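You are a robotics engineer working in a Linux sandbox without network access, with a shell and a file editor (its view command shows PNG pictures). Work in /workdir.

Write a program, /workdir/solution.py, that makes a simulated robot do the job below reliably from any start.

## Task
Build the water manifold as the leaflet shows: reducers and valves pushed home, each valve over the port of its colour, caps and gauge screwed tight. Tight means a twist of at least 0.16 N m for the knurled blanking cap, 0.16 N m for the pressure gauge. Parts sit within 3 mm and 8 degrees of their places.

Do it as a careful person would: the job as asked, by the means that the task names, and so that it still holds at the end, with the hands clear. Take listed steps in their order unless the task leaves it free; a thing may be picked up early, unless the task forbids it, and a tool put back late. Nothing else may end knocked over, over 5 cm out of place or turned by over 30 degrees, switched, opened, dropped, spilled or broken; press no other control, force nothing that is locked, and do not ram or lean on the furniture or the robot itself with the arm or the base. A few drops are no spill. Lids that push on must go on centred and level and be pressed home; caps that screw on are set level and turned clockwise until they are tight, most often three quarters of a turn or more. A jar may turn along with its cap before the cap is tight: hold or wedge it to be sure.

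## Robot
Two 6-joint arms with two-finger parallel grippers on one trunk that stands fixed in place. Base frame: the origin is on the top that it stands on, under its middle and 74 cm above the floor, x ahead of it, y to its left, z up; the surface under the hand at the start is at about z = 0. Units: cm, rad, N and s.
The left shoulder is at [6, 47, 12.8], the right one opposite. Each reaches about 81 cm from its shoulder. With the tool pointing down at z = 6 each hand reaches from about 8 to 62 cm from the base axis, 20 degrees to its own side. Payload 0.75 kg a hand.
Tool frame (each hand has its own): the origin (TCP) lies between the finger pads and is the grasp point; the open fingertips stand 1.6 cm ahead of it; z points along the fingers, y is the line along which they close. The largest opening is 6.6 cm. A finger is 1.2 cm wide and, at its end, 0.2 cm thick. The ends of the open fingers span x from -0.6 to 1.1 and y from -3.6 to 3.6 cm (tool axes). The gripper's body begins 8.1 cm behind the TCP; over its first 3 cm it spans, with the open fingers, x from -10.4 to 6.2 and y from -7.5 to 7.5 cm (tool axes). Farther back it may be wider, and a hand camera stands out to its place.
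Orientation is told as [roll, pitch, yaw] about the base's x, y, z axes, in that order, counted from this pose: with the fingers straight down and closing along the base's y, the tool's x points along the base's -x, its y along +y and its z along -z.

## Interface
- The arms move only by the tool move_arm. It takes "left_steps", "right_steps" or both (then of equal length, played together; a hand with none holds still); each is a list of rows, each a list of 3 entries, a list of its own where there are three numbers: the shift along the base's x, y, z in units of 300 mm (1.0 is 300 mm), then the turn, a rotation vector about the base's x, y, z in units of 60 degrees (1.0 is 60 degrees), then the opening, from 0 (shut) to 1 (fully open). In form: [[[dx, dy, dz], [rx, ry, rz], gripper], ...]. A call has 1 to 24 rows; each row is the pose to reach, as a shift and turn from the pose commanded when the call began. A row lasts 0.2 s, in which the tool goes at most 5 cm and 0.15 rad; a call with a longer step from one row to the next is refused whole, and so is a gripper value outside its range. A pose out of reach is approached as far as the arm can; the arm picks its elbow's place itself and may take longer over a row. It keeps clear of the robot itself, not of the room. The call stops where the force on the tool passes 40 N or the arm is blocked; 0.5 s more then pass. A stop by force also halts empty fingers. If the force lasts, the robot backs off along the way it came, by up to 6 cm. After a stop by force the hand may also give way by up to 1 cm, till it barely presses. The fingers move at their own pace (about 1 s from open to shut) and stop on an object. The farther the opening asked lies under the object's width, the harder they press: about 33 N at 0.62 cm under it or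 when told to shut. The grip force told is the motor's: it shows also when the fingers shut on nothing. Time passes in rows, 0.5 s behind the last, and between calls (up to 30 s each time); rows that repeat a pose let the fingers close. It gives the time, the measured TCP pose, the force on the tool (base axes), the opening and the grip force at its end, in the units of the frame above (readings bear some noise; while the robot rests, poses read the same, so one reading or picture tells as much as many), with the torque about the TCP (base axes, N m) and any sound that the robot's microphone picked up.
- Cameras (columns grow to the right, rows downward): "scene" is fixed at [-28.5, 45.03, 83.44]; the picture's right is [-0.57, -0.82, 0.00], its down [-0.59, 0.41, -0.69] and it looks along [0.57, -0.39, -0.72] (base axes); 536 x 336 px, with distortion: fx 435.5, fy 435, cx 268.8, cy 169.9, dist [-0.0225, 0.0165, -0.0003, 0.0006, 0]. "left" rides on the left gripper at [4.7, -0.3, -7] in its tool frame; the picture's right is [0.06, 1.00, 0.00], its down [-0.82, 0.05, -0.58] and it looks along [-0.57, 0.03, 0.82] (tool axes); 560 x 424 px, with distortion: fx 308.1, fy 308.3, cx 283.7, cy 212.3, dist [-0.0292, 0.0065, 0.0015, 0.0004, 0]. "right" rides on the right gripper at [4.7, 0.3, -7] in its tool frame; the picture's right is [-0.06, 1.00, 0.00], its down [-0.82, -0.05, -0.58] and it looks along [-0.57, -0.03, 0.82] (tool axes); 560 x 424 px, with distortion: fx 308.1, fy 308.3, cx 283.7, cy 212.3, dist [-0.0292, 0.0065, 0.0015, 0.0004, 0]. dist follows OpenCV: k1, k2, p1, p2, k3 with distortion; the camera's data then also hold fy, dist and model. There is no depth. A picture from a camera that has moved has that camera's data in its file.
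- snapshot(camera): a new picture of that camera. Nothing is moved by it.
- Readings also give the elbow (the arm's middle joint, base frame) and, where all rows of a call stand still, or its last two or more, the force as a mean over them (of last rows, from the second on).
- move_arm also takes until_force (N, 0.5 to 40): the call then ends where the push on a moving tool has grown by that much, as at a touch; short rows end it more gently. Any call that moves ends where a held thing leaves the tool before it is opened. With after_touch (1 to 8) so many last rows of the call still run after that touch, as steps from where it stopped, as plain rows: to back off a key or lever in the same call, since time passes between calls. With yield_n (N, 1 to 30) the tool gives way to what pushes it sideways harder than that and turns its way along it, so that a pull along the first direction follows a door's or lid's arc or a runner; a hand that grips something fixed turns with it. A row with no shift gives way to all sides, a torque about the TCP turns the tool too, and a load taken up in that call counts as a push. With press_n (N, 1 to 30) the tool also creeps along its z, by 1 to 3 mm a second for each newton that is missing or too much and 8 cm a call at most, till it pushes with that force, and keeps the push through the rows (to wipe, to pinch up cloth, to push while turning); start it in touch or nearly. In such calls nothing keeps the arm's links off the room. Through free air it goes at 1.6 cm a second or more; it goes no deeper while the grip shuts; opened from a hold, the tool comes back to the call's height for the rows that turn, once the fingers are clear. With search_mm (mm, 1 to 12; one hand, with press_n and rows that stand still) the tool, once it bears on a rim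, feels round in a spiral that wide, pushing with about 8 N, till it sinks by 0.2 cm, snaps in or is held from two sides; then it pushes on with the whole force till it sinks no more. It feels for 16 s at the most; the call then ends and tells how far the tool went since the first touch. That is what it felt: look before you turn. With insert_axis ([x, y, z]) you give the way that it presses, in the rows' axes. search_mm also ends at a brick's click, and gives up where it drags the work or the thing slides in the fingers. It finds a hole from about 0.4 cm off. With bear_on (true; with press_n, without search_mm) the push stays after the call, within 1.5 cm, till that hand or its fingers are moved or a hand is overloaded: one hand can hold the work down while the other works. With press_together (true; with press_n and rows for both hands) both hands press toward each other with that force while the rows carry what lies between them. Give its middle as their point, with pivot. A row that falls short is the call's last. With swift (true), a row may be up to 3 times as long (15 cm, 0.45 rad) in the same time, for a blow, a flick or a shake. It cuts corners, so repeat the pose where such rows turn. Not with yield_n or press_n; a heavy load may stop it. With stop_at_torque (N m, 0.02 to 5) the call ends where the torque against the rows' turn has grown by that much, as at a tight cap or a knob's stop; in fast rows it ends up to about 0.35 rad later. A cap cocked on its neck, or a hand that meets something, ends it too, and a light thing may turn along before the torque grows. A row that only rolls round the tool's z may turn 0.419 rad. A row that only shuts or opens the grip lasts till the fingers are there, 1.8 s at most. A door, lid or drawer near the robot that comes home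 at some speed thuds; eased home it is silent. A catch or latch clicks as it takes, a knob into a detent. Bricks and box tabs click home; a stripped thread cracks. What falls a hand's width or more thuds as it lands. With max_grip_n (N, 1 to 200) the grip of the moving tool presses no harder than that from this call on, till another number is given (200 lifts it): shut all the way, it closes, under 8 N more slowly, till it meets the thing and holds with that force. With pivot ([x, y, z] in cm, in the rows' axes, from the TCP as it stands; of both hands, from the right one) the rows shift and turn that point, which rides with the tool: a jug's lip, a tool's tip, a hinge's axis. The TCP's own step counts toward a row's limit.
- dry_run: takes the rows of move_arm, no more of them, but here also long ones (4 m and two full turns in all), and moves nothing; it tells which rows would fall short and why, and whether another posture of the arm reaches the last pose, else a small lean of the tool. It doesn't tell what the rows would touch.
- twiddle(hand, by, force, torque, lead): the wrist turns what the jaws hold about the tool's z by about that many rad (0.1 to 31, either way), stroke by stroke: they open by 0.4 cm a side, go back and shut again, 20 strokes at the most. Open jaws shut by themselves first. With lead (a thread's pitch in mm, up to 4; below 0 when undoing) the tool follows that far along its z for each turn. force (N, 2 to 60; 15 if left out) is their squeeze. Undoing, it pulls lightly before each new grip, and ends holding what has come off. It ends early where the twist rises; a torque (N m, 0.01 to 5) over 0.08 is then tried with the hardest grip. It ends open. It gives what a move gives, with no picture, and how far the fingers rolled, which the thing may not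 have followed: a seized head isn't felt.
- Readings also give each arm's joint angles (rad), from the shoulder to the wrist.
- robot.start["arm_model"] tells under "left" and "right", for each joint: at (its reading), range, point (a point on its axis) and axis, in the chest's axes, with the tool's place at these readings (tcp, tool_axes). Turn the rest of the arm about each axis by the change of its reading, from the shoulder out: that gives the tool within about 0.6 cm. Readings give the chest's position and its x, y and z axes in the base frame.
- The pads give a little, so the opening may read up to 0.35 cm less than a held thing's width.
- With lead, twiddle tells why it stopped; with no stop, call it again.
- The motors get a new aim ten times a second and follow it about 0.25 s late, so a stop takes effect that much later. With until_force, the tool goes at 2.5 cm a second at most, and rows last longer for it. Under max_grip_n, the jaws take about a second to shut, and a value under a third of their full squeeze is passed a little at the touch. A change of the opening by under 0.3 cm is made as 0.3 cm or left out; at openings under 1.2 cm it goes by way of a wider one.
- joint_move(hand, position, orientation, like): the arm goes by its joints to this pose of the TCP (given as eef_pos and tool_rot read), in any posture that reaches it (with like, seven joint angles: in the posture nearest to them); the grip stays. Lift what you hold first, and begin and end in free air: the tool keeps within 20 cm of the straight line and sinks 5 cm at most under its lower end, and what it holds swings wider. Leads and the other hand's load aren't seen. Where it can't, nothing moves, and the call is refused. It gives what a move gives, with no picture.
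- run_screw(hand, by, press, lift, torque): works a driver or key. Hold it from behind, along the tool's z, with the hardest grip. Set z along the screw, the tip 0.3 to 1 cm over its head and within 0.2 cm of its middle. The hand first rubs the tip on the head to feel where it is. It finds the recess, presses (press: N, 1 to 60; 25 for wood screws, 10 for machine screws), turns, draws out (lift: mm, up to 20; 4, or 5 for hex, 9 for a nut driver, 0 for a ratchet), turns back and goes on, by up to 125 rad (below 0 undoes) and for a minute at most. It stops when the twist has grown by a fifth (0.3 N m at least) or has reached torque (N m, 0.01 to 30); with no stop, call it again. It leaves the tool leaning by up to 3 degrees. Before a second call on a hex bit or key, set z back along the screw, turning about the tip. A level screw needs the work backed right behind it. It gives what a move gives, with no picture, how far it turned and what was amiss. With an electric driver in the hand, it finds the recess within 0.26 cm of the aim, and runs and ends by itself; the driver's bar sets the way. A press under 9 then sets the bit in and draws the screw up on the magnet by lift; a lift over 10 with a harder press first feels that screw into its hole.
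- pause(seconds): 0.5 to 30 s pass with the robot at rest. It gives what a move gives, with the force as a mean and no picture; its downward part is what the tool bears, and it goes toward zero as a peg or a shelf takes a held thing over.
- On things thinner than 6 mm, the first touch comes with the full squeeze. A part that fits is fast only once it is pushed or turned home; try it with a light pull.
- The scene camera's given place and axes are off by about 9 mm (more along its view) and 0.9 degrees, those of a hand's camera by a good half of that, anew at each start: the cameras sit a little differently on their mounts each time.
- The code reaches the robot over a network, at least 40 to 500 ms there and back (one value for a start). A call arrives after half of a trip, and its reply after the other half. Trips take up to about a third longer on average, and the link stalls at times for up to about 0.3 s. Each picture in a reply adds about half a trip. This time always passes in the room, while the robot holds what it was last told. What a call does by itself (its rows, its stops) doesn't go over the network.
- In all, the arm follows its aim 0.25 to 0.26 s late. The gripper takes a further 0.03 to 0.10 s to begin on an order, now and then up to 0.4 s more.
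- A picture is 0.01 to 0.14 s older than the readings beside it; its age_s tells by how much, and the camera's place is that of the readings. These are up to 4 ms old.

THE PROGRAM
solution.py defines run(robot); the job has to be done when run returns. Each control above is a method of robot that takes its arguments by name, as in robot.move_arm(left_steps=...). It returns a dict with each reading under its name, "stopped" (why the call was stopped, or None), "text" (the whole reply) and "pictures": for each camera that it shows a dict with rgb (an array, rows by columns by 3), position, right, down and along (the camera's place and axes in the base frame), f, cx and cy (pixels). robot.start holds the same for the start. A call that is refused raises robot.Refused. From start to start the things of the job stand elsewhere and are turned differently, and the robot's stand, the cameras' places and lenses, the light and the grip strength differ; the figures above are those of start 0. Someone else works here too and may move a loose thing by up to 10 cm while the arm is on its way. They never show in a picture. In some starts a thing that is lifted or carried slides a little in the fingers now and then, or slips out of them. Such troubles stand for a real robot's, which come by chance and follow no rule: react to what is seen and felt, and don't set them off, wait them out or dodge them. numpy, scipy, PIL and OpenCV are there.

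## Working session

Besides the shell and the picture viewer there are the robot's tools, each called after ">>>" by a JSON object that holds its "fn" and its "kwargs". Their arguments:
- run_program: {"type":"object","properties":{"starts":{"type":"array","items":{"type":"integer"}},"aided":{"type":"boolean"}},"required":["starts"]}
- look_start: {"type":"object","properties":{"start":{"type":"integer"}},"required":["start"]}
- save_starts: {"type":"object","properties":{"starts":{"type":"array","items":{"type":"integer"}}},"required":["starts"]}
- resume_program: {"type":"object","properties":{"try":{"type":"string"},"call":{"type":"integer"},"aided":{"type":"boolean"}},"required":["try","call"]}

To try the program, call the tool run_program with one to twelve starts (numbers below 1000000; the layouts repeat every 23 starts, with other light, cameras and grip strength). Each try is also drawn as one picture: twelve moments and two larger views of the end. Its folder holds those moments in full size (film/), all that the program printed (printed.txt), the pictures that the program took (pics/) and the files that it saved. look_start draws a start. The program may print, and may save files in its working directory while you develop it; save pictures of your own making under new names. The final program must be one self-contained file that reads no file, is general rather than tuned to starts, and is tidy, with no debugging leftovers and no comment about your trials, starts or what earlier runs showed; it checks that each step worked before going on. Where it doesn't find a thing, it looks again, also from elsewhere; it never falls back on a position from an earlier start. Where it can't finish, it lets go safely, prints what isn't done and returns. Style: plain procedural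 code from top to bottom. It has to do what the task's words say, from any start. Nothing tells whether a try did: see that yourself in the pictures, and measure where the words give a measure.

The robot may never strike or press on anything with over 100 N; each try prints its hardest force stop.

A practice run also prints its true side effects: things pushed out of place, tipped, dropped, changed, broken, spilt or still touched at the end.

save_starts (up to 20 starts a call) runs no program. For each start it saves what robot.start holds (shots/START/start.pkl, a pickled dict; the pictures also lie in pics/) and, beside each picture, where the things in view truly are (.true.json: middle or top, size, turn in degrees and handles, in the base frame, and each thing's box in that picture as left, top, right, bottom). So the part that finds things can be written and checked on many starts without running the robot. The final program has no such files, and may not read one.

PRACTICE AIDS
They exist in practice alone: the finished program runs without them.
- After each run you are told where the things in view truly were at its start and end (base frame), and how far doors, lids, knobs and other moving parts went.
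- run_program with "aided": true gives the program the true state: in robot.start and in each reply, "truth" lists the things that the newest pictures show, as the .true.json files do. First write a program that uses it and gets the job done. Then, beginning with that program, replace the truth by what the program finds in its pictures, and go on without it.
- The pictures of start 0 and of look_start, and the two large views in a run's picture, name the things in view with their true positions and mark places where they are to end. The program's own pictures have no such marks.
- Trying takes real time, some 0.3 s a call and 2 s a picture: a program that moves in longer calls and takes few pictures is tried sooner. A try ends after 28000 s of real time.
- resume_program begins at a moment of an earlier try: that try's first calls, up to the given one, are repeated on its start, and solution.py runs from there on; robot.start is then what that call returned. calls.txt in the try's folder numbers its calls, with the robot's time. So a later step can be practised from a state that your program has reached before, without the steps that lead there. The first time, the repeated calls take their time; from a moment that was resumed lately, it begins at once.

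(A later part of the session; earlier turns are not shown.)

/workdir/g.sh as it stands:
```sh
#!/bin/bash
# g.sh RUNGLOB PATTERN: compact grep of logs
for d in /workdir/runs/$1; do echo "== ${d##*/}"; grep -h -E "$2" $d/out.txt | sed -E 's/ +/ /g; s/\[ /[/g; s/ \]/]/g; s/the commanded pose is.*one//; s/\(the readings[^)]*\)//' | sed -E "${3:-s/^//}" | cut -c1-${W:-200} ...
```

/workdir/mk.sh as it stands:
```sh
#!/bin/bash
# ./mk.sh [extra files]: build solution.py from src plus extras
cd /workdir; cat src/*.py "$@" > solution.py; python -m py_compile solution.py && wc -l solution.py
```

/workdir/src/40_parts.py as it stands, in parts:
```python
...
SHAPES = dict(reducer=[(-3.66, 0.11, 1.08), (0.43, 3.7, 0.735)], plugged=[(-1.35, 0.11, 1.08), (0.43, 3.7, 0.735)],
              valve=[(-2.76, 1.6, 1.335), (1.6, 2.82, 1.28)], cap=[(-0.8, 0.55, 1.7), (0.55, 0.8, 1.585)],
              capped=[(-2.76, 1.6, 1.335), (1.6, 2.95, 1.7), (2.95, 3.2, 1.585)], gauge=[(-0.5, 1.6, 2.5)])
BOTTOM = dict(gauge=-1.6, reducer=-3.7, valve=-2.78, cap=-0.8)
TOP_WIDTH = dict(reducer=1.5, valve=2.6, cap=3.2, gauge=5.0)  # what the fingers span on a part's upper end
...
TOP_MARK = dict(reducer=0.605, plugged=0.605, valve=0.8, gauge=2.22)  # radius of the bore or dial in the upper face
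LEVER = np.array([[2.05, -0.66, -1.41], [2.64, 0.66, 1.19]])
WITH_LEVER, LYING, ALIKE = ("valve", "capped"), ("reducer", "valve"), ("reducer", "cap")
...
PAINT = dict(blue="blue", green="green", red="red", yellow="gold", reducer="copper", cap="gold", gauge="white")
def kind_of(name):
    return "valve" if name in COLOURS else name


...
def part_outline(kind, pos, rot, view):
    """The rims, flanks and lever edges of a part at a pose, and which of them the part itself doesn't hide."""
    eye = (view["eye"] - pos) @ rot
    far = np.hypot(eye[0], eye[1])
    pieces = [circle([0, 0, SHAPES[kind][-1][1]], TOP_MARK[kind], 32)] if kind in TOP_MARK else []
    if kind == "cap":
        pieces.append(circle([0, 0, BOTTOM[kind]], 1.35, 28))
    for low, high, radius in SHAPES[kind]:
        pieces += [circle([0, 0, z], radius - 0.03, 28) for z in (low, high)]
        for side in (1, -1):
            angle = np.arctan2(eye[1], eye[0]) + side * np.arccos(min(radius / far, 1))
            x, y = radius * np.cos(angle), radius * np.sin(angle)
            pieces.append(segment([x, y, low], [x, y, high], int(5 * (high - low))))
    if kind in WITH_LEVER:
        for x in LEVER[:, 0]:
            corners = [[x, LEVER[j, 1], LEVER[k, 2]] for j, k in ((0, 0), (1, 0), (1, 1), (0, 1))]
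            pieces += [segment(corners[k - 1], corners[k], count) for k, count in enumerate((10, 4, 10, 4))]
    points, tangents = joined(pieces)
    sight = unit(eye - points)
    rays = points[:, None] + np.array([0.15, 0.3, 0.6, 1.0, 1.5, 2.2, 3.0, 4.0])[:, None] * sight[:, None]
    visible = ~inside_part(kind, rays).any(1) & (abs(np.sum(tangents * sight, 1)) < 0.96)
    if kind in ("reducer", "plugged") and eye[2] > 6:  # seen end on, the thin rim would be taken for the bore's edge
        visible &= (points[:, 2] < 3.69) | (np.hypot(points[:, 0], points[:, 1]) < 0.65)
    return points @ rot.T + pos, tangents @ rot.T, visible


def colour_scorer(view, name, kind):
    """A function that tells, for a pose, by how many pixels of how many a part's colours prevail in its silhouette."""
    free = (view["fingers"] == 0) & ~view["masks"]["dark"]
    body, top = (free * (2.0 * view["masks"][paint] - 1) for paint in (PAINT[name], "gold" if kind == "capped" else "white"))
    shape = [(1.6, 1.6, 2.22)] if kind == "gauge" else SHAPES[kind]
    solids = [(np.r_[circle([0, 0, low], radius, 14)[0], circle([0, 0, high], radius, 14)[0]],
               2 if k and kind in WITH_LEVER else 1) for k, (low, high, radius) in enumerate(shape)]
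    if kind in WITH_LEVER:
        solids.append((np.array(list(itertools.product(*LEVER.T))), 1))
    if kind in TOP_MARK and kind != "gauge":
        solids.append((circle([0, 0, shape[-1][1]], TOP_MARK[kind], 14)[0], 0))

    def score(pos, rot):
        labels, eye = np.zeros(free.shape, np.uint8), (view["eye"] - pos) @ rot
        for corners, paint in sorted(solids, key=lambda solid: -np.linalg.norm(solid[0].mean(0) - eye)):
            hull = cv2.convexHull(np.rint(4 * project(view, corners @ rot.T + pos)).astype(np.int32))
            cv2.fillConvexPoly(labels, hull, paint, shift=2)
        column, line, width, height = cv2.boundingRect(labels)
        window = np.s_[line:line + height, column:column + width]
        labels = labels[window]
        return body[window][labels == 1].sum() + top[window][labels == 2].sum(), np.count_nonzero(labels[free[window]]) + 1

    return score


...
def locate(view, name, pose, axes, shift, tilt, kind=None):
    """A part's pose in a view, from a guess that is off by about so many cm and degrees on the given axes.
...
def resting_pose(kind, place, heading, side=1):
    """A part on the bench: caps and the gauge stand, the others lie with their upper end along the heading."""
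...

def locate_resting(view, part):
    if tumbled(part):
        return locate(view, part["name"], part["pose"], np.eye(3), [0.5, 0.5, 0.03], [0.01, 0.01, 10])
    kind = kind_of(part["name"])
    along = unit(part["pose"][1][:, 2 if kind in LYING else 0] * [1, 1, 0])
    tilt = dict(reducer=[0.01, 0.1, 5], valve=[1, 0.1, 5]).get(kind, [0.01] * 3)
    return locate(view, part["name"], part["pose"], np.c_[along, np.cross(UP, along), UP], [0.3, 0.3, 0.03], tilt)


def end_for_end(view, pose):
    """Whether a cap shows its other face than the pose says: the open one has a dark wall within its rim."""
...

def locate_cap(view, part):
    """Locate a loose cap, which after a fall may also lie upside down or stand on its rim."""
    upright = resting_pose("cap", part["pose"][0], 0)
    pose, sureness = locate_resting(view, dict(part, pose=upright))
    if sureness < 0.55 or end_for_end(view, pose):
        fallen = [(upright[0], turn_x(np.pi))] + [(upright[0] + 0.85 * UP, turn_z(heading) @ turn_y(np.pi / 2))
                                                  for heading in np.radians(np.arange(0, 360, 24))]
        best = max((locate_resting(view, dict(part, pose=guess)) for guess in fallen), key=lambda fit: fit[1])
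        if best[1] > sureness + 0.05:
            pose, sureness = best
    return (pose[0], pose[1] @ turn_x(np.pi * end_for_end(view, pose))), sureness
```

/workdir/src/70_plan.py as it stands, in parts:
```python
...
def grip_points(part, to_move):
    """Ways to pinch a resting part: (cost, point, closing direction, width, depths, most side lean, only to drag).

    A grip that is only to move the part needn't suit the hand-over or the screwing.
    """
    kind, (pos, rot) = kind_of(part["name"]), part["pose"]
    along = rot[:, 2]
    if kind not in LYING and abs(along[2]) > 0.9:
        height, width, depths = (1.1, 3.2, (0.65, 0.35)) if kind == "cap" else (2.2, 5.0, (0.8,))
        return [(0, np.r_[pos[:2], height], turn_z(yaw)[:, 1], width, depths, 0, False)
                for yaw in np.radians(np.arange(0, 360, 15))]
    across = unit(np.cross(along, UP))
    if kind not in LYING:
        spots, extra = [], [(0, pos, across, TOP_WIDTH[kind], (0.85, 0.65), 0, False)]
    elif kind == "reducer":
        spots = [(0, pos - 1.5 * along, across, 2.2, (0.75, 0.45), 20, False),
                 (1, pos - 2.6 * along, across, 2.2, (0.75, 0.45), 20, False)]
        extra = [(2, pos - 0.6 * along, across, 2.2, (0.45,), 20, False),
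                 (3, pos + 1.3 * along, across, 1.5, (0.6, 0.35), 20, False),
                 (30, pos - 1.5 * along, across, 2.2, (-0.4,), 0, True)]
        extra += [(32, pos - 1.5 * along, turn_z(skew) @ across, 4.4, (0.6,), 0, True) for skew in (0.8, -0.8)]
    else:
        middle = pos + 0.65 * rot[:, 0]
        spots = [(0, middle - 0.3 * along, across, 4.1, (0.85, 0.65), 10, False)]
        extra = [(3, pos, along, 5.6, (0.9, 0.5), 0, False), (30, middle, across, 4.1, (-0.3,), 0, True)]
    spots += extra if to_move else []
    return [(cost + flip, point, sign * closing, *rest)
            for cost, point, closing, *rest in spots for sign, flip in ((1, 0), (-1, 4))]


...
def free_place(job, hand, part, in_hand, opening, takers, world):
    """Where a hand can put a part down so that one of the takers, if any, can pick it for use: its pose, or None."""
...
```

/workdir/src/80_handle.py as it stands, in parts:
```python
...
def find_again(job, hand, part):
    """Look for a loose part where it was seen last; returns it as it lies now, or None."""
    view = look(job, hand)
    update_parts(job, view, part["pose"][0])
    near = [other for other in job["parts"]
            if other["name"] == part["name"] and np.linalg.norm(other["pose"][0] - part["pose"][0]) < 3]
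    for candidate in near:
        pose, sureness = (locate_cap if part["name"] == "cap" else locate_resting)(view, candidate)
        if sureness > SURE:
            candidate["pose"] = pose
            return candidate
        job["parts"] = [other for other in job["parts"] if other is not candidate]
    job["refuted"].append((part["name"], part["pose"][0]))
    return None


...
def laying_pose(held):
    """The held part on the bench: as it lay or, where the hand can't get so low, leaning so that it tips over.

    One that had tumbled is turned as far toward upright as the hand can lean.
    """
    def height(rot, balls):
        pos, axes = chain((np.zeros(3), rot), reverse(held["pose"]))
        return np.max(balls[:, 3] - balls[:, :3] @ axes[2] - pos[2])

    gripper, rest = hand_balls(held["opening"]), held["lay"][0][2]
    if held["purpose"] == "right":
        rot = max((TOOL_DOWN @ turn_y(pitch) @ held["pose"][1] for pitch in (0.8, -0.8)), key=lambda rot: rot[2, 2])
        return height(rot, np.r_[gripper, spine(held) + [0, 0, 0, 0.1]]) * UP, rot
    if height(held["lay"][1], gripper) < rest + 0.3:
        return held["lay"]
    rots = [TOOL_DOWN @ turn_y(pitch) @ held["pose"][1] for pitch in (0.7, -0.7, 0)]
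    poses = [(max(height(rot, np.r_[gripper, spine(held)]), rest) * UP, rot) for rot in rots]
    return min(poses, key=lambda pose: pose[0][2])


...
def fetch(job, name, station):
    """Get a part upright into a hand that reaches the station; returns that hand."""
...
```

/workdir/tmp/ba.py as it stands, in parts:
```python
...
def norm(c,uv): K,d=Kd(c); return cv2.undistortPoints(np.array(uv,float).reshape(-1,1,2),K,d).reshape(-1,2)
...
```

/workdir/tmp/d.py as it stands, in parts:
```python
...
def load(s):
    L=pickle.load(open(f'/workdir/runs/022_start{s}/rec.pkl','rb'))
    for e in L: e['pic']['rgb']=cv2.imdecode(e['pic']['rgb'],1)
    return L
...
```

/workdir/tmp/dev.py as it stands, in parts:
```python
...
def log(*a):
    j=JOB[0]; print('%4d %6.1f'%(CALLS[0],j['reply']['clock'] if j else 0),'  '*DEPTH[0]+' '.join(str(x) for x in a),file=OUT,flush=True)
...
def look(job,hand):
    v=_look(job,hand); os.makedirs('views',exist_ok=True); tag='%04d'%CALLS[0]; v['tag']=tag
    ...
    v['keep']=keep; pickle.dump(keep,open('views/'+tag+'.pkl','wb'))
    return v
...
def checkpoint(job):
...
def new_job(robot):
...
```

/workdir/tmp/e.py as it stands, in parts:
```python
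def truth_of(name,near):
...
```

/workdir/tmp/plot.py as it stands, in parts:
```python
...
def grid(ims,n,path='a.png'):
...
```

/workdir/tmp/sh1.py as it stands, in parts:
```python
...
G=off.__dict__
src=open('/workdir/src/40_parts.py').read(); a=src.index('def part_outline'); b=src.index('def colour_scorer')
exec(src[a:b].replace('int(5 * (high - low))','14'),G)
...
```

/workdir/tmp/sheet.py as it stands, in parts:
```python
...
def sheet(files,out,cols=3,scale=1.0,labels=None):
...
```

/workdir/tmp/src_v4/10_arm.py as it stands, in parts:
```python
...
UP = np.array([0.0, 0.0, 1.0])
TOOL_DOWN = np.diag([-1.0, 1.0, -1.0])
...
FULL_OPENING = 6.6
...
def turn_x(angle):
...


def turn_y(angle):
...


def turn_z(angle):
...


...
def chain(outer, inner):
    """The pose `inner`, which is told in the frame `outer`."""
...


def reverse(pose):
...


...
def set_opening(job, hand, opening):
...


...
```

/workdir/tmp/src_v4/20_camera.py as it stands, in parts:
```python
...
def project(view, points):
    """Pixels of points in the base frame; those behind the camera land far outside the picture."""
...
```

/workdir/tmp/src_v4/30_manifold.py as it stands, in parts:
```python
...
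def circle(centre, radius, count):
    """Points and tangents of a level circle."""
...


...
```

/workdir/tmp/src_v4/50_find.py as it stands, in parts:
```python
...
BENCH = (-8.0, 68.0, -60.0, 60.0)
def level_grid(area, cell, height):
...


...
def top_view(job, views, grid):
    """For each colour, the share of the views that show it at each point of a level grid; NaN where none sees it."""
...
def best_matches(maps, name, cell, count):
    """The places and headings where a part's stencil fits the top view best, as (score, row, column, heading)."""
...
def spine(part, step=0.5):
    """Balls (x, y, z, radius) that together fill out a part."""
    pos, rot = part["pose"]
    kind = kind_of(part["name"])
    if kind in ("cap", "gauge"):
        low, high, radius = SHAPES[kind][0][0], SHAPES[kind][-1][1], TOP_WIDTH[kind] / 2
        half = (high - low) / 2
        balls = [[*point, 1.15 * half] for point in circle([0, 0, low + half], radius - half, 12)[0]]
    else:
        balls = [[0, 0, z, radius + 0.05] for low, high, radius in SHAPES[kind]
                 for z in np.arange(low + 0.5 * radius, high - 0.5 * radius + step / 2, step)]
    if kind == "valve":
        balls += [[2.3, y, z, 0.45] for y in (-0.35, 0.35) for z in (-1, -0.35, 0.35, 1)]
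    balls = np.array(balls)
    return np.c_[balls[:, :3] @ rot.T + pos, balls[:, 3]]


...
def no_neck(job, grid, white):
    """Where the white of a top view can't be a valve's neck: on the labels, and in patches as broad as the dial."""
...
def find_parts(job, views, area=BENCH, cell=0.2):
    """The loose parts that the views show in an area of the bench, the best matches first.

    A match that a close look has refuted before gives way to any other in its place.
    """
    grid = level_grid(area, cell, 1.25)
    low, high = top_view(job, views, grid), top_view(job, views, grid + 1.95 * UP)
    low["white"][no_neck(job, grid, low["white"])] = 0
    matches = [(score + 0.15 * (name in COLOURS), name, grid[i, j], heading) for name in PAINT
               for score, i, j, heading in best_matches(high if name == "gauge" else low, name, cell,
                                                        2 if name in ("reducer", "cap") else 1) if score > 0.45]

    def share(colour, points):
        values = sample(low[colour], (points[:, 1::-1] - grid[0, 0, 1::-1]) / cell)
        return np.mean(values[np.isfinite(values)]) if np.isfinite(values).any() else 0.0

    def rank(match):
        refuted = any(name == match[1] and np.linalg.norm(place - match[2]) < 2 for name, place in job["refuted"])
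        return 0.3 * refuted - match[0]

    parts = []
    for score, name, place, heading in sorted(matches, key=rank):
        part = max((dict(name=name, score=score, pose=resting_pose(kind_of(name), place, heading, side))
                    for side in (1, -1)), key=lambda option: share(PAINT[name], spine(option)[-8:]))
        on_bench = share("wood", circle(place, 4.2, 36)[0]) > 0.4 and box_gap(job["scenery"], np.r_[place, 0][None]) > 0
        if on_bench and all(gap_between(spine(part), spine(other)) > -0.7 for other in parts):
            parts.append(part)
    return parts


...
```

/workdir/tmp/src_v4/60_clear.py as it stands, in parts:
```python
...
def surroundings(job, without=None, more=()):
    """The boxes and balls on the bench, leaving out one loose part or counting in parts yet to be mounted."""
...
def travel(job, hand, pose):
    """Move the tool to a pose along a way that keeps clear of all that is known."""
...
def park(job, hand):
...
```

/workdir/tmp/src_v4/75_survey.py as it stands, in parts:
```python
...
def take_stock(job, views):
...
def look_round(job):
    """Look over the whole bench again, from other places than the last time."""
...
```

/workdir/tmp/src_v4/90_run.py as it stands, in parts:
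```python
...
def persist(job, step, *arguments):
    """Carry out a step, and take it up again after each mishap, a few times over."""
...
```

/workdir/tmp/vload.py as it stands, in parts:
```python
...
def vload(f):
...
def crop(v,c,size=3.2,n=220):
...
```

```bash
cd /workdir; cat > tmp/e9.py <<'E'
# let the gauge fall from several heights and see how it lies
def job_run(robot):
    job=new_job(robot); persist(job,first_survey); checkpoint(job)
    h=fetch(job,'gauge','stud'); held=job[h]['holds']
    pose=free_place(job,h,dict(held,pose=laying_pose(held)),held['pose'],held['opening'],[],surroundings(job))
    for up,tilt in ((6,0),(12,0.1),(18,0.2),(12,.35),(18,.3)):
        tool=chain(pose,reverse(held['pose']))
        travel(job,h,(tool[0]+up*UP,tool[1]@turn_y(tilt))); checkpoint(job)
        set_opening(job,h,FULL_OPENING); job[h]['holds']=None
        travel(job,h,(tool[0]+10*UP,tool[1])); v=look(job,h); t=truth_of('gauge',pose[0]); log('STATE',up,t)
        if t is None or t['tilt']>10: break
        job['parts'].append(dict(name='gauge',pose=resting_pose('gauge',t['centre'],0)))
        h=fetch(job,'gauge','stud'); held=job[h]['holds']
    checkpoint(job); look_round(job)
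    if t:
        for yaw in (0,2,4):
            try: travel(job,h,(np.r_[t['centre'][:2],11],turn_z(yaw)@TOOL_DOWN)); look(job,h)
            except RuntimeError: pass
    park(job,h); checkpoint(job)
_run=job_run
E
./mk.sh tmp/dev.py tmp/x.py tmp/e.py tmp/e9.py
```

```text
2074 solution.py
```

>>> {"fn": "run_program", "kwargs": {"starts": [67,68,70], "aided": true}}

```text
start 67: the program ran to its end; ended at 259 s after 125 calls; force stops 0; side effects: none; picture: runs/058_start67/film.png
truly, at the start (base frame, cm): copper reducer middle [51.9, 14.4, 1.1], turned -37.0 degrees; blue valve middle [39.6, 5.0, 1.2], turned -115.0 degrees; knurled blanking cap middle [38.8, 17.4, 0.8], turned 27.0 degrees; copper reducer middle [49.8, 24.8, 1.1], turned 49.0 degrees; green valve middle [41.2, -5.2, 1.2], turned -67.0 degrees; knurled blanking cap middle [41.1, 34.0, 0.8], turned -38.0 degrees; copper reducer middle [29.1, 26.8, 1.1], turned 132.0 degrees; yellow valve middle [41.6, -27.8, 1.2], turned -104.0 degrees; copper reducer middle [40.3, 39.3, 1.1], turned 168.0 degrees; red valve middle [49.2, -29.9, 1.2], turned -9.0 degrees; knurled blanking cap middle [18.5, -17.6, 0.8], turned -75.0 degrees; pressure gauge middle [8.8, -16.4, 1.6], turned -80.0 degrees; sink trap carton middle [68.0, -46.0, 5.0], turned -97.0 degrees; leaflet middle [64.2, -12.0, 13.3], turned -90.0 degrees
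truly, at the end (base frame, cm): copper reducer middle [51.9, 14.4, 1.1], turned -37.0 degrees; blue valve middle [39.6, 5.0, 1.2], turned -115.0 degrees; knurled blanking cap middle [38.8, 17.4, 0.8], turned 27.0 degrees; copper reducer middle [49.8, 24.8, 1.1], turned 49.0 degrees; green valve middle [41.2, -5.2, 1.2], turned -67.0 degrees; knurled blanking cap middle [41.1, 34.0, 0.8], turned -38.0 degrees; copper reducer middle [29.1, 26.8, 1.1], turned 132.0 degrees; yellow valve middle [41.6, -27.8, 1.2], turned -104.0 degrees; knurled blanking cap middle [15.9, -32.8, 0.8], turned -36.0 degrees; copper reducer middle [40.3, 39.3, 1.1], turned 168.0 degrees; red valve middle [49.2, -29.9, 1.2], turned -9.0 degrees; knurled blanking cap middle [18.5, -17.6, 0.8], turned -75.0 degrees; pressure gauge middle [20.4, -26.7, 1.6], turned 168.0 degrees

start 68: the program ran to its end; ended at 320 s after 150 calls; force stops 0; side effects: none; picture: runs/058_start68/film.png
truly, at the start (base frame, cm): copper reducer middle [34.6, 31.1, 1.1], turned -98.0 degrees; blue valve middle [15.6, -7.9, 1.3], turned -17.0 degrees; knurled blanking cap middle [12.6, 0.0, 0.8], turned 64.0 degrees; copper reducer middle [19.4, 33.2, 1.1], turned -45.0 degrees; green valve middle [8.9, -30.1, 1.2], turned -120.0 degrees; knurled blanking cap middle [5.7, 12.5, 0.8], turned 58.0 degrees; copper reducer middle [13.1, 7.9, 1.1], turned -92.0 degrees; yellow valve middle [32.9, -48.2, 1.2], turned -23.0 degrees; knurled blanking cap middle [43.2, -5.0, 0.8], turned -175.0 degrees; copper reducer middle [32.6, 2.8, 1.1], turned 102.0 degrees; red valve middle [7.2, -12.6, 1.2], turned 144.0 degrees; knurled blanking cap middle [23.4, -37.1, 0.8], turned 30.0 degrees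; pressure gauge middle [38.5, 12.7, 1.6], turned 11.0 degrees; sink trap carton middle [63.0, -51.0, 5.0], turned -97.0 degrees; basin waste carton middle [53.0, 76.0, 4.0], turned -96.0 degrees
truly, at the end (base frame, cm): copper reducer middle [34.6, 31.1, 1.1], turned -98.0 degrees; blue valve middle [15.6, -7.9, 1.3], turned -17.0 degrees; knurled blanking cap middle [12.6, 0.0, 0.8], turned 64.0 degrees; copper reducer middle [19.4, 33.2, 1.1], turned -45.0 degrees; green valve middle [8.9, -30.1, 1.2], turned -120.0 degrees; knurled blanking cap middle [5.7, 12.5, 0.8], turned 58.0 degrees; copper reducer middle [13.1, 7.9, 1.1], turned -92.0 degrees; yellow valve middle [32.9, -48.2, 1.2], turned -23.0 degrees; copper reducer middle [32.6, 2.8, 1.1], turned 102.0 degrees; red valve middle [7.2, -12.6, 1.2], turned 144.0 degrees; knurled blanking cap middle [23.4, -37.1, 0.8], turned 30.0 degrees; pressure gauge middle [26.4, -29.1, 1.6], turned 22.0 degrees

start 70: the program ran to its end; ended at 282 s after 147 calls; force stops 0; side effects: none; picture: runs/058_start70/film.png
truly, at the start (base frame, cm): copper reducer middle [34.7, 35.2, 1.1], turned 30.0 degrees; blue valve middle [42.4, -7.9, 1.2], turned 63.0 degrees; knurled blanking cap middle [32.0, 43.4, 0.8], turned -110.0 degrees; copper reducer middle [4.2, 20.3, 1.1], turned -97.0 degrees; green valve middle [44.0, -23.6, 1.2], turned 11.0 degrees; knurled blanking cap middle [32.7, 27.9, 0.8], turned -126.0 degrees; copper reducer middle [45.0, 15.0, 1.1], turned -148.0 degrees; yellow valve middle [20.4, -5.5, 1.3], turned -34.0 degrees; knurled blanking cap middle [41.5, 4.1, 0.8], turned 34.0 degrees; copper reducer middle [7.4, 31.3, 1.1], turned -163.0 degrees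; red valve middle [42.2, -35.7, 1.2], turned -32.0 degrees; pressure gauge middle [35.1, 18.5, 1.6], turned 22.0 degrees; sink trap carton middle [68.0, -46.0, 5.0], turned -97.0 degrees
truly, at the end (base frame, cm): copper reducer middle [34.7, 35.2, 1.1], turned 30.0 degrees; blue valve middle [42.4, -7.9, 1.2], turned 63.0 degrees; knurled blanking cap middle [32.0, 43.4, 0.8], turned -110.0 degrees; copper reducer middle [4.2, 20.3, 1.1], turned -97.0 degrees; green valve middle [44.0, -23.6, 1.2], turned 11.0 degrees; knurled blanking cap middle [32.7, 27.9, 0.8], turned -126.0 degrees; copper reducer middle [45.0, 15.0, 1.1], turned -148.0 degrees; yellow valve middle [20.4, -5.5, 1.3], turned -34.0 degrees; knurled blanking cap middle [41.5, 4.1, 0.8], turned 34.0 degrees; copper reducer middle [7.4, 31.3, 1.1], turned -163.0 degrees; red valve middle [42.2, -35.7, 1.2], turned -32.0 degrees; knurled blanking cap middle [18.8, -46.5, 0.8], turned 109.0 degrees; pressure gauge middle [20.2, -32.0, 1.6], turned 62.0 degrees
```

```bash
cd /workdir; ./g.sh '058*' 'STATE|!!|Trace' | cut -c1-260
```

```text
== 058_start67
 85 184.6 STATE 6 {'name': 'pressure gauge', 'centre': [20.4, -26.7, 1.6], 'size': [5.0, 5.0, 3.2], 'yaw': 168.0, 'tilt': 180, 'foot_top_z': [0.0, 3.2]}
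== 058_start68
 110 238.7 STATE 6 {'name': 'pressure gauge', 'centre': [26.4, -29.1, 1.6], 'size': [5.0, 5.0, 3.2], 'yaw': 22.0, 'tilt': 180, 'foot_top_z': [0.0, 3.2]}
== 058_start70
 107 210.7 STATE 6 {'name': 'pressure gauge', 'centre': [20.2, -32.0, 1.6], 'size': [5.0, 5.0, 3.2], 'yaw': 62.0, 'tilt': 180, 'foot_top_z': [0.0, 3.2]}
```

```bash
cd /workdir; cat > tmp/u5.py <<'E'
exec(open('tmp/vload.py').read())
ims=[];labs=[]
for d in sorted(glob.glob(sys.argv[1])):
  k=0
  for f in sorted(glob.glob(d+'/views/*.pkl')):
    v=vload(f); t=[t for t in v['truth'] if 'gauge' in t['name']]
    if not t or t[0]['tilt']<25 or t[0]['centre'][2]>3: continue
    c=np.array(t[0]['centre']); p=project(v,c[None])[0]
    if not(30<p[0]<530 and 30<p[1]<394): continue
    ims.append(crop(v,c,4.5,200)); labs.append('%s %s %.0f t%d'%(d[-2:],f[-8:-4],np.linalg.norm(v['eye']-c),t[0]['tilt']))
sheet(ims,'tmp/a.png',7,1,labs)
E
python3 tmp/u5.py 'runs/058*'
```

```text
(no output)
```

View /workdir/tmp/a.png

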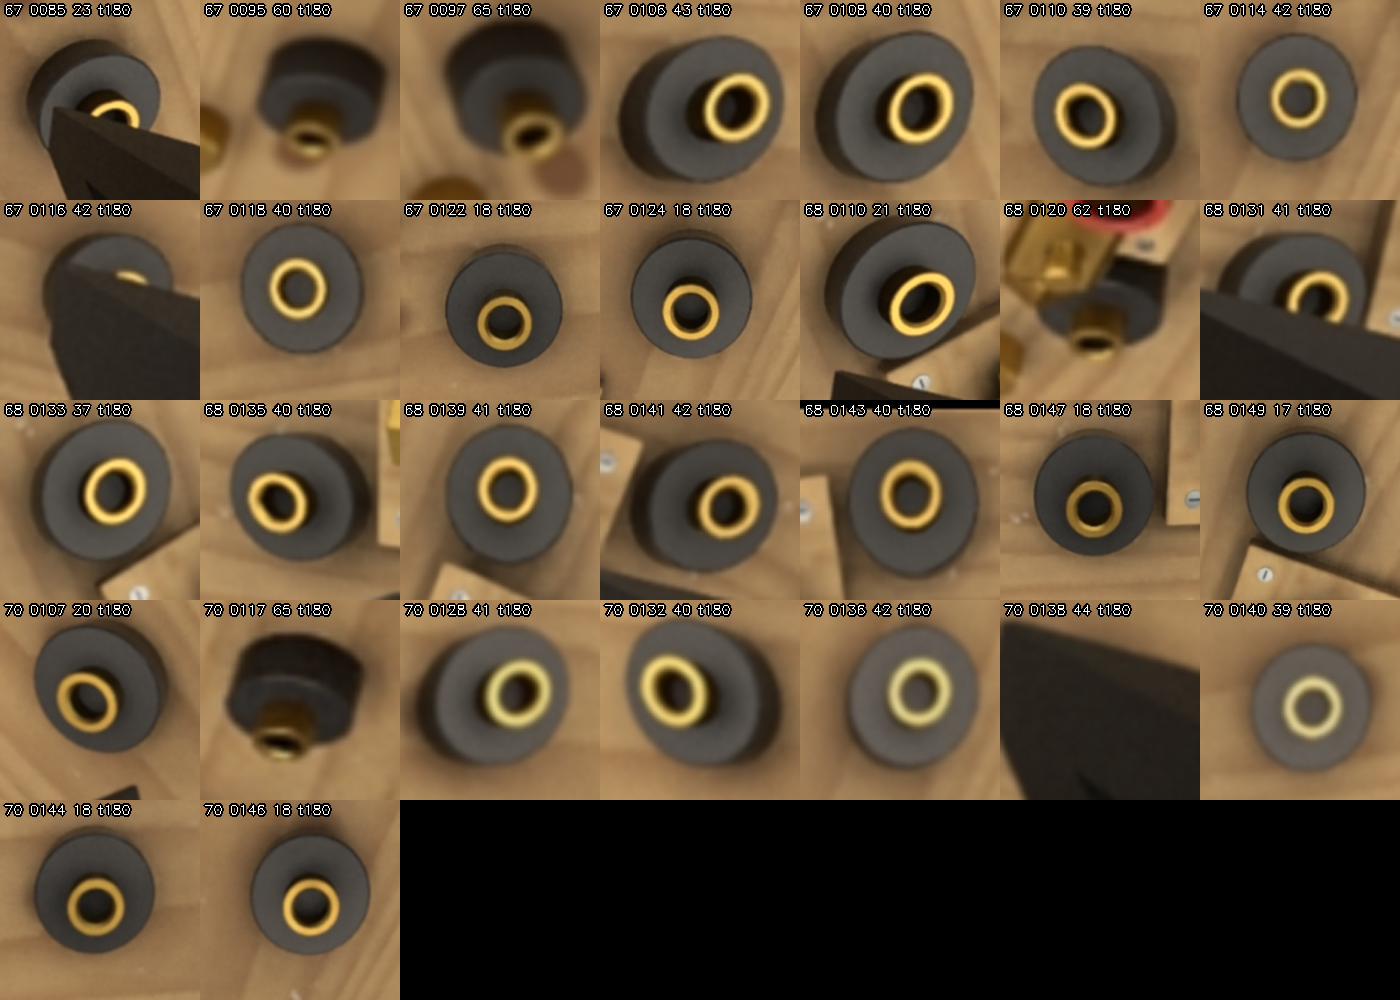

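```bash
cd /workdir; grep -H "mishap" runs/0[3-5]*/printed.txt | sed 's/printed.txt//' | cut -c1-150; grep -l "slipped" runs/*/out.txt | while read f; do echo $f $(grep -m1 -o "the [a-z ]* slipped" $f); done
```

```text
runs/036_start0/:mishap: the green valve doesn't snap home
runs/036_start0/:mishap: the green valve doesn't snap home
runs/036_start0/:mishap: the green valve doesn't snap home
runs/036_start0/:mishap: the green valve doesn't snap home
runs/036_start1/:mishap: the reducer couldn't be picked up
runs/036_start1/:mishap: the reducer couldn't be picked up
runs/036_start1/:mishap: the reducer couldn't be picked up
runs/036_start1/:mishap: the reducer couldn't be picked up
runs/036_start1/:mishap: the reducer couldn't be picked up
runs/036_start1/:mishap: the reducer couldn't be picked up
runs/036_start1/:giving up: too many mishaps in one step
runs/036_start2/:mishap: the cap doesn't get tight
runs/036_start2/:mishap: the right arm was stopped: stopped in row 11 (right hand): the force on the tool passed its limit at 40 N (the readings are f
runs/036_start2/:mishap: the right hand missed the cap on its thread
runs/036_start2/:mishap: the right hand missed the cap on its thread
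runs/036_start2/:mishap: the right hand missed the cap on its thread
runs/036_start2/:mishap: the right hand missed the cap on its thread
runs/036_start2/:giving up: too many mishaps in one step
runs/036_start4/:mishap: the green valve doesn't snap home
runs/036_start4/:mishap: the yellow valve doesn't snap home
runs/036_start4/:mishap: the yellow valve doesn't snap home
runs/036_start4/:mishap: the yellow valve doesn't snap home
runs/036_start6/:mishap: the right arm was stopped: stopped in row 5 (right hand): the held thing left the tool; the commanded pose is now the measure
runs/040_start0/:mishap: the yellow valve couldn't be picked up
runs/040_start0/:mishap: the yellow valve couldn't be picked up
runs/040_start0/:mishap: the yellow valve couldn't be picked up
runs/040_start0/:mishap: the yellow valve couldn't be picked up
runs/040_start0/:mishap: the yellow valve couldn't be picked up
runs/040_start0/:mishap: the yellow valve couldn't be picked up
runs/040_start0/:giving up: too many mishaps in one step
runs/040_start13/:mishap: the left arm was stopped: stopped in row 7 (left hand): the held thing left the tool; the commanded pose is now the measured
runs/040_start13/:mishap: the reducer doesn't snap home
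runs/040_start13/:mishap: the reducer doesn't snap home
runs/040_start13/:mishap: the reducer doesn't snap home
runs/040_start13/:mishap: the reducer doesn't snap home
runs/040_start13/:mishap: the reducer doesn't snap home
runs/040_start13/:mishap: the reducer doesn't snap home
runs/040_start13/:giving up: too many mishaps in one step
runs/040_start17/:mishap: the left arm was stopped: stopped in row 6 (left hand): the held thing left the tool; the commanded pose is now the measured
runs/040_start8/:mishap: no place for the hand-over
runs/040_start8/:mishap: no place for the hand-over
runs/040_start8/:mishap: no place for the hand-over
runs/040_start8/:mishap: no place for the hand-over
runs/040_start8/:mishap: no place for the hand-over
runs/040_start8/:mishap: no place for the hand-over
runs/040_start8/:giving up: too many mishaps in one step
runs/041_start1/:mishap: the left arm doesn't reach [29.  5. 19.]
runs/041_start1/:mishap: the left arm doesn't reach [30.  6. 19.]
runs/041_start1/:mishap: the left arm doesn't reach [30.  6. 19.]
runs/041_start1/:mishap: the left arm doesn't reach [30.  6. 19.]
runs/041_start1/:mishap: the left arm doesn't reach [29.  5. 19.]
runs/041_start1/:mishap: the left arm doesn't reach [30.  6. 19.]
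runs/041_start1/:giving up: too many mishaps in one step
runs/041_start1/:mishap: the left arm was stopped: stopped in row 9 (left hand): the force on the tool passed its limit at 40 N (the readings are from
runs/041_start1/:mishap: the left arm was stopped: stopped in row 9 (left hand): the force on the tool passed its limit at 40 N (the readings are from
runs/041_start1/:mishap: the left arm was stopped: stopped in row 8 (left hand): the force on the tool passed its limit at 40 N (the readings are from
runs/041_start1/:mishap: the left arm was stopped: stopped in row 9 (left hand): the force on the tool passed its limit at 42 N (the readings are from
runs/041_start1/:mishap: the left arm was stopped: stopped in row 8 (left hand): the force on the tool passed its limit at 43 N (the readings are from
runs/041_start1/:mishap: the left arm was stopped: stopped in row 8 (left hand): the force on the tool passed its limit at 40 N (the readings are from
runs/041_start1/:the hands aren't clear: too many mishaps in one step
runs/041_start13/:mishap: the left arm was stopped: stopped in row 7 (left hand): the held thing left the tool; the commanded pose is now the measured
runs/041_start13/:mishap: the left arm was stopped: stopped in row 5 (left hand): the held thing left the tool; the commanded pose is now the measured
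runs/041_start13/:mishap: the right arm was stopped: stopped in row 5 (right hand): the held thing left the tool; the commanded pose is now the measur
runs/041_start19/:mishap: no loose cap is to be seen
runs/041_start19/:mishap: no loose cap is to be seen
runs/041_start19/:mishap: no loose cap is to be seen
runs/041_start19/:mishap: no loose cap is to be seen
runs/041_start19/:mishap: no loose cap is to be seen
runs/041_start19/:mishap: no loose cap is to be seen
runs/041_start19/:giving up: too many mishaps in one step
runs/042_start24/:mishap: practice put-down
runs/042_start24/:mishap: the cap doesn't get tight
runs/042_start25/:mishap: practice put-down
runs/042_start27/:mishap: practice put-down
runs/042_start28/:mishap: practice put-down
runs/042_start28/:mishap: the right arm was stopped: stopped in row 7 (right hand): the held thing left the tool; the commanded pose is now the measur
runs/042_start29/:mishap: practice put-down
runs/042_start32/:mishap: the right arm was stopped: stopped in row 5 (right hand): the held thing left the tool; the commanded pose is now the measur
runs/042_start32/:mishap: the right arm was stopped: stopped in row 5 (right hand): the held thing left the tool; the commanded pose is now the measur
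runs/042_start32/:mishap: the gauge doesn't go onto its place
runs/042_start32/:mishap: practice put-down
runs/042_start32/:mishap: the right arm was stopped: stopped in row 5 (right hand): the held thing left the tool; the commanded pose is now the measur
runs/042_start32/:mishap: the left arm was stopped: stopped in row 5 (left hand): the held thing left the tool; the commanded pose is now the measured
runs/042_start32/:mishap: the cap doesn't get tight
runs/042_start32/:mishap: the cap doesn't get tight
runs/042_start33/:mishap: practice put-down
runs/042_start34/:mishap: practice put-down
runs/042_start35/:mishap: practice put-down
runs/042_start37/:mishap: practice put-down
runs/042_start39/:mishap: practice put-down
runs/042_start40/:mishap: the blue valve doesn't go onto its place
runs/042_start40/:mishap: practice put-down
runs/042_start40/:mishap: the cap doesn't get tight
runs/044_start102/:mishap: the right arm was stopped: stopped in row 7 (right hand): the held thing left the tool; the commanded pose is now the measu
runs/044_start107/:mishap: the right arm was stopped: stopped in row 5 (right hand): the held thing left the tool; the commanded pose is now the measu
runs/044_start107/:mishap: the cap doesn't get tight
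runs/044_start107/:mishap: the cap doesn't get tight
runs/044_start108/:mishap: the right arm was stopped: stopped in row 7 (right hand): the held thing left the tool; the commanded pose is now the measu
runs/044_start109/:mishap: the left arm was stopped: stopped in row 5 (left hand): the held thing left the tool; the commanded pose is now the measure
runs/047_start51/:mishap: forced
runs/047_start51/:mishap: forced
runs/047_start52/:mishap: forced
runs/047_start52/:mishap: forced
runs/047_start53/:mishap: forced
runs/047_start54/:mishap: forced
runs/047_start54/:mishap: forced
runs/047_start55/:mishap: forced
runs/047_start61/:mishap: forced
runs/047_start61/:mishap: the right arm was stopped: stopped in row 6 (right hand): the held thing left the tool; the commanded pose is now the measur
runs/048_start57/:mishap: the yellow valve doesn't go home
runs/049_start112/:mishap: the right arm was stopped: stopped in row 3 (right hand): the force on the tool passed its limit at 52 N (the readings are 
runs/049_start113/:mishap: the right arm was stopped: stopped in row 5 (right hand): the held thing left the tool; the commanded pose is now the measu
runs/049_start114/:mishap: the gauge couldn't be picked up
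runs/049_start117/:mishap: the left arm was stopped: stopped in row 7 (left hand): the held thing left the tool; the commanded pose is now the measure
runs/049_start122/:mishap: the right arm was stopped: stopped in row 5 (right hand): the held thing left the tool; the commanded pose is now the measu
runs/053_start135/:mishap: the right arm was stopped: stopped in row 3 (right hand): the held thing left the tool; the commanded pose is now the measu
runs/053_start136/:mishap: the left arm was stopped: stopped in row 5 (left hand): the held thing left the tool; the commanded pose is now the measure
runs/053_start138/:mishap: the right arm was stopped: stopped in row 5 (right hand): the held thing left the tool; the commanded pose is now the measu
runs/056_start143/:mishap: the left arm was stopped: stopped in row 6 (left hand): the held thing left the tool; the commanded pose is now the measure
runs/056_start145/:mishap: the reducer doesn't go onto its place
runs/056_start146/:mishap: the left arm was stopped: stopped in row 6 (left hand): the held thing left the tool; the commanded pose is now the measure
runs/056_start146/:mishap: the cap couldn't be picked up
runs/056_start146/:mishap: the cap couldn't be picked up
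runs/056_start146/:mishap: the cap couldn't be picked up
runs/056_start146/:mishap: the cap couldn't be picked up
runs/056_start146/:mishap: the cap couldn't be picked up
runs/056_start146/:mishap: the cap couldn't be picked up
runs/056_start146/:giving up: too many mishaps in one step
runs/056_start149/:mishap: the cap doesn't go onto its place
runs/056_start153/:mishap: the right arm was stopped: stopped in row 5 (right hand): the held thing left the tool; the commanded pose is now the measu
runs/056_start153/:mishap: the right arm was stopped: stopped in row 5 (right hand): the held thing left the tool; the commanded pose is now the measu
```

```bash
cd /workdir; python3 - <<'E'
def sub(p,a,b):
    s=open(p).read(); assert s.count(a)==1,(p,a,s.count(a)); open(p,'w').write(s.replace(a,b))
p='src/40_parts.py'
sub(p,'''              capped=[(-2.76, 1.6, 1.335), (1.6, 2.95, 1.7), (2.95, 3.2, 1.585)], gauge=[(-0.5, 1.6, 2.5)])''',
'''              capped=[(-2.76, 1.6, 1.335), (1.6, 2.95, 1.7), (2.95, 3.2, 1.585)],
              gauge=[(-1.6, -0.5, 1.03), (-0.5, 1.6, 2.5)])''')
sub(p,'''LEVER = np.array''','''BOTTOM_MARK = dict(cap=1.35, gauge=0.68)  # and of the bore in the lower one
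FALLEN = dict(cap=(90,), gauge=(90, 37))  # degrees at which a part can come to rest, besides upright and upside down
LEVER = np.array''')
sub(p,'''    if kind == "cap":
        pieces.append(circle([0, 0, BOTTOM[kind]], 1.35, 28))
''','''    pieces += [circle([0, 0, BOTTOM[kind]], BOTTOM_MARK[kind], 28)] if kind in BOTTOM_MARK else []
''')
sub(p,'''    body, top = (free * (2.0 * view["masks"][paint] - 1) for paint in (PAINT[name], "gold" if kind == "capped" else "white"))
    shape = [(1.6, 1.6, 2.22)] if kind == "gauge" else SHAPES[kind]
    solids = [(np.r_[circle([0, 0, low], radius, 14)[0], circle([0, 0, high], radius, 14)[0]],
               2 if k and kind in WITH_LEVER else 1) for k, (low, high, radius) in enumerate(shape)]
    if kind in WITH_LEVER:
        solids.append((np.array(list(itertools.product(*LEVER.T))), 1))
    if kind in TOP_MARK and kind != "gauge":
        solids.append((circle([0, 0, shape[-1][1]], TOP_MARK[kind], 14)[0], 0))
''','''    first, second = (free * (2.0 * view["masks"][paint] - 1)
                     for paint in (PAINT[name], "white" if kind == "valve" else "gold"))
    paints = (0, 0) if kind == "gauge" else (1, 2, 2) if kind in WITH_LEVER else (1, 1)  # 0 for what may have any colour
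    solids = [(np.r_[circle([0, 0, low], radius, 14)[0], circle([0, 0, high], radius, 14)[0]], paint)
              for (low, high, radius), paint in zip(SHAPES[kind], paints)]
    if kind in WITH_LEVER:
        solids.append((np.array(list(itertools.product(*LEVER.T))), 1))
    if kind in TOP_MARK:
        solids.append((circle([0, 0, SHAPES[kind][-1][1]], TOP_MARK[kind], 14)[0], int(kind == "gauge")))
    if kind == "gauge":
        solids += [(circle([0, 0, z], radius, 14)[0], paint) for z, radius, paint in ((-1.6, 1.03, 2), (-1.61, 0.68, 0))]
''')
sub(p,'''        return body[window][labels == 1].sum() + top[window][labels == 2].sum(), np.count_nonzero(labels[free[window]]) + 1
''','''        fitting = first[window][labels == 1].sum() + second[window][labels == 2].sum()
        return fitting, np.count_nonzero(labels[free[window]]) + 1
''')
s=open(p).read(); i=s.index('def locate_cap')
s=s[:i]+'''def locate_loose(view, part):
    """Locate a part on the bench; after a fall, a cap or the gauge may lie any way up."""
    kind, place = kind_of(part["name"]), part["pose"][0][:2]
    if kind in LYING:
        return locate_resting(view, part)
    pose, sureness = locate_resting(view, dict(part, pose=resting_pose(kind, place, 0)))
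    if sureness < 0.55 or kind == "cap" and end_for_end(view, pose):
        rots = [turn_x(np.pi)] + [turn_z(heading) @ turn_y(tilt) for tilt in np.radians(FALLEN[kind])
                                  for heading in np.radians(np.arange(0, 360, 24))]
        best = max((locate_resting(view, dict(part, pose=(np.r_[place, lowest_point(kind, rot)], rot))) for rot in rots),
                   key=lambda fit: fit[1])
        if best[1] > sureness + 0.05:
            pose, sureness = best
    return (pose[0], pose[1] @ turn_x(np.pi * (kind == "cap" and end_for_end(view, pose)))), sureness
'''
s=s.replace('''def locate_resting(view, part):''','''def lowest_point(kind, rot):
    """How far a part with these axes reaches below its middle."""
    return max(radius * np.hypot(rot[0, 2], rot[1, 2]) - z * rot[2, 2] for *ends, radius in SHAPES[kind] for z in ends)


def locate_resting(view, part):''')
open(p,'w').write(s)
p='src/50_find.py'
sub(p,'''        low, high, radius = SHAPES[kind][0][0], SHAPES[kind][-1][1], TOP_WIDTH[kind] / 2
        half = (high - low) / 2
        balls = [[*point, 1.15 * half] for point in circle([0, 0, low + half], radius - half, 12)[0]]''',
'''        middle, half = (0, 0.8) if kind == "cap" else (0.55, 1.05)
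        balls = [[*point, 1.15 * half] for point in circle([0, 0, middle], TOP_WIDTH[kind] / 2 - half, 12)[0]]''')
sub(p,'''    low["white"][no_neck(job, grid, low["white"])] = 0
''','''    colourless = 1 - sum(low.values())
    low["white"][no_neck(job, grid, low["white"])] = 0
''')
sub(p,'''if score > 0.45]

''','''if score > 0.45]
    if job["rounds"] and not job["mounted"]:  # a gauge that has fallen over shows its grey case in place of the dial
        matches += [(min(score, 0.5), "gauge", grid[i, j], 0)
                    for score, i, j, _ in best_matches(dict(white=colourless), "gauge", cell, 1) if score > 0.35]

''')
p='src/70_plan.py'
sub(p,'''        height, width, depths = (1.1, 3.2, (0.65, 0.35)) if kind == "cap" else (2.2, 5.0, (0.8,))
        return [(0, np.r_[pos[:2], height], turn_z(yaw)[:, 1], width, depths, 0, False)''',
'''        height, depths = (2.2, (0.8,)) if kind == "gauge" and along[2] > 0 else (1.1, (0.65, 0.35))
        return [(0, np.r_[pos[:2], height], turn_z(yaw)[:, 1], TOP_WIDTH[kind], depths, 0, False)''')
sub(p,'''[(0, pos, across, TOP_WIDTH[kind], (0.85, 0.65), 0, False)]''','''[(0, spine(part)[:, :3].mean(0), across, TOP_WIDTH[kind], (0.85, 0.65), 0, False)]''')
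p='src/80_handle.py'
sub(p,'''(locate_cap if part["name"] == "cap" else locate_resting)(view, candidate)''','''locate_loose(view, candidate)''')
sub(p,'''        rot = max((TOOL_DOWN @ turn_y(pitch) @ held["pose"][1] for pitch in (0.8, -0.8)), key=lambda rot: rot[2, 2])
        return height(rot, np.r_[gripper, spine(held) + [0, 0, 0, 0.1]]) * UP, rot''',
'''        rots = [TOOL_DOWN @ turn_y(pitch) @ held["pose"][1] for pitch in np.linspace(-0.8, 0.8, 33)]
        rot = max(rots, key=lambda rot: rot[2, 2])
        return max(height(rot, gripper), lowest_point(held["name"], rot) + 0.15) * UP, rot''')
E
cat > tmp/u6.py <<'E'
exec(open('tmp/vload.py').read())
import time
# regression on stored gauge fits, and the fallen ones
n=0; S=[]
for f in sorted(glob.glob('runs/05*/views/*.pkl')+glob.glob('runs/04[1-8]*/views/*.pkl')):
    k=pickle.load(open(f,'rb')); F=[x for x in k.get('fits',[]) if x['args'][0]=='gauge']
    if not F: continue
    n+=1
    if n%3: continue
    v=vload(f); v['fingers']=cv2.imdecode(F[0]['fingers'],0); r=locate(v,*F[0]['args'][:6]); o=F[0]['result']
    S.append((o[0][0][2],np.linalg.norm(v['eye']-o[0][0]),o[1],r[1],np.linalg.norm(r[0][0]-o[0][0])))
S=np.array(S); print(len(S)); print(np.percentile(abs(S[:,3]-S[:,2]),[50,90,100]),np.percentile(S[:,4],[50,90,100]))
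print('bench sureness',np.sort(S[(S[:,0]<2)&(S[:,1]>14),3]))
for d in sorted(glob.glob('runs/058*')):
  for f in sorted(glob.glob(d+'/views/*.pkl')):
    v=vload(f); t=[t for t in v['truth'] if 'gauge' in t['name']]
    if not t or t[0]['tilt']<25: continue
    c=np.array(t[0]['centre'])
    if np.linalg.norm(v['eye']-c)>25: continue
    t0=time.time(); p=dict(name='gauge',pose=resting_pose('gauge',c+[.3,-.2,0],0)); u=locate_resting(v,p)[1]; r=locate_loose(v,p); print(f,'up %.2f'%u,r[0][0]-c,r[0][1][:,2],'%.2f'%r[1],'%.1fs'%(time.time()-t0))
E
python3 tmp/u6.py
```

```text
72
[0.   0.02 0.03] [0.   0.   0.02]
bench sureness [0.32 0.5  0.66 0.66 0.66 0.7  0.87 0.87 0.89 0.89 0.91 0.93 0.94 0.95 0.97 0.97 0.99 0.99]
runs/058_start67/views/0085.pkl up 0.00 [ 0.3   0.18 -0.02] [ 0.  0. -1.] 0.79 17.3s
runs/058_start67/views/0122.pkl up 0.00 [0.4  0.08 0.03] [ 0. -0. -1.] 0.63 17.5s
runs/058_start67/views/0124.pkl up 0.00 [0.43 0.03 0.04] [-0.  0. -1.] 0.77 17.6s
runs/058_start68/views/0110.pkl up 0.00 [-0.06 -0.36 -0.04] [-0.  0. -1.] 0.61 19.0s
runs/058_start68/views/0147.pkl up 0.00 [-0.19 -0.31  0.  ] [ 0. -0. -1.] 0.66 18.5s
runs/058_start68/views/0149.pkl up 0.00 [-0.07 -0.38 -0.  ] [-0.  0. -1.] 0.65 17.5s
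runs/058_start70/views/0107.pkl up 0.00 [-0.33 -0.32 -0.04] [ 0. -0. -1.] 0.64 18.0s
runs/058_start70/views/0144.pkl up 0.00 [-0.31 -0.29  0.  ] [ 0.  0. -1.] 0.70 17.4s
runs/058_start70/views/0146.pkl up 0.00 [-0.19 -0.34  0.03] [-0.  0. -1.] 0.59 17.5s
```

```bash
cd /workdir; cat > tmp/u7.py <<'E'
exec(open('tmp/vload.py').read())
for d in sorted(glob.glob(sys.argv[1])):
    job=pickle.load(open(sorted(glob.glob(d+'/ck/*.pkl'))[-1],'rb')); fs=sorted(glob.glob(d+'/views/*.pkl')); V=[vload(f) for f in fs]
    V=[v for v in V if v['tool'][0][2]>18 and v['width']>6][-14:]
    grid=level_grid(BENCH,.2,1.25); low=top_view(job,V,grid); m=best_matches(dict(white=1-sum(low.values())),'gauge',.2,1)
    print(d,len(V),[(round(float(s),2),grid[i,j][:2]) for s,i,j,_ in m[:6]])
    take_stock(job,V); print(' '.join('%s(%.1f,%.1f)%.2f'%(p['name'][:3],*p['pose'][0][:2],p['score']) for p in job['parts']))
E
python3 tmp/u7.py 'runs/058*'; python3 tmp/u7.py 'runs/057*'
```

```text
runs/058_start67 14 [(0.46, array([ -8., -43.])), (0.44, array([ 9.6, 54.8])), (0.39, array([0.2, 0. ])), (0.39, array([0.2, 0. ])), (0.22, array([ 21.2, -27. ])), (0.2, array([ 67.8, -39.8]))]
red(49.2,-29.4)0.90 blu(40.4,5.6)0.87 gre(41.6,-4.4)0.84 yel(42.4,-27.0)0.82 red(29.2,26.8)0.79 red(40.4,39.6)0.77 cap(16.4,-33.0)0.75 cap(19.0,-17.6)0.75 red(49.8,25.0)0.74 red(52.0,14.8)0.73 cap(41.0,34.2)0.72 cap(39.0,17.6)0.64
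runs/058_start68 14 [(0.39, array([14.6, 50.4])), (0.37, array([-0.2,  0. ])), (0.37, array([-0.2,  0. ])), (0.36, array([38.4, 55.8])), (0.34, array([ 5.4, 58. ])), (0.31, array([ 64., -53.]))]
gre(8.8,-29.6)0.99 yel(32.0,-48.4)0.93 red(7.8,-13.0)0.86 blu(15.0,-7.8)0.83 red(35.0,30.8)0.79 red(19.8,33.0)0.79 red(13.4,7.8)0.77 cap(23.2,-37.4)0.75 red(32.8,2.4)0.73 cap(6.0,12.4)0.68 cap(12.8,0.0)0.64 cap(43.4,-5.4)0.63 gau(14.6,50.4)0.39
runs/058_start70 14 [(0.44, array([  8.8, -55.2])), (0.34, array([ 1.8, -3.8])), (0.32, array([ 20.2, -32.8])), (0.31, array([10.6, 54.8])), (0.26, array([ 64.2, -39.6])), (0.26, array([ 64.2, -39.6]))]
red(41.4,-35.8)0.93 gre(43.2,-24.2)0.92 red(35.4,34.6)0.81 cap(18.4,-46.8)0.81 blu(42.2,-9.0)0.81 red(7.8,31.0)0.77 yel(19.8,-5.4)0.76 red(4.6,20.2)0.75 cap(33.2,27.6)0.74 cap(32.8,43.2)0.74 red(45.4,14.4)0.74 cap(41.6,3.6)0.62
runs/057_start66 14 [(0.39, array([1.8, 3.4])), (0.33, array([  9.4, -38.8])), (0.33, array([ 9.2, 38.6])), (0.19, array([ 37.8, -17.8])), (0.18, array([ 62.2, -52.2])), (0.16, array([ 63.6, -44.4]))]
gre(19.2,-9.2)0.94 red(49.2,-33.2)0.83 yel(18.6,-28.0)0.83 red(22.8,36.4)0.82 red(34.8,8.4)0.80 gau(38.0,-17.4)0.80 red(49.4,32.6)0.78 red(10.6,31.0)0.78 blu(44.4,-9.4)0.77 cap(28.0,28.0)0.74 cap(14.0,18.2)0.74 cap(36.0,-30.2)0.74 cap(10.0,4.6)0.62
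```

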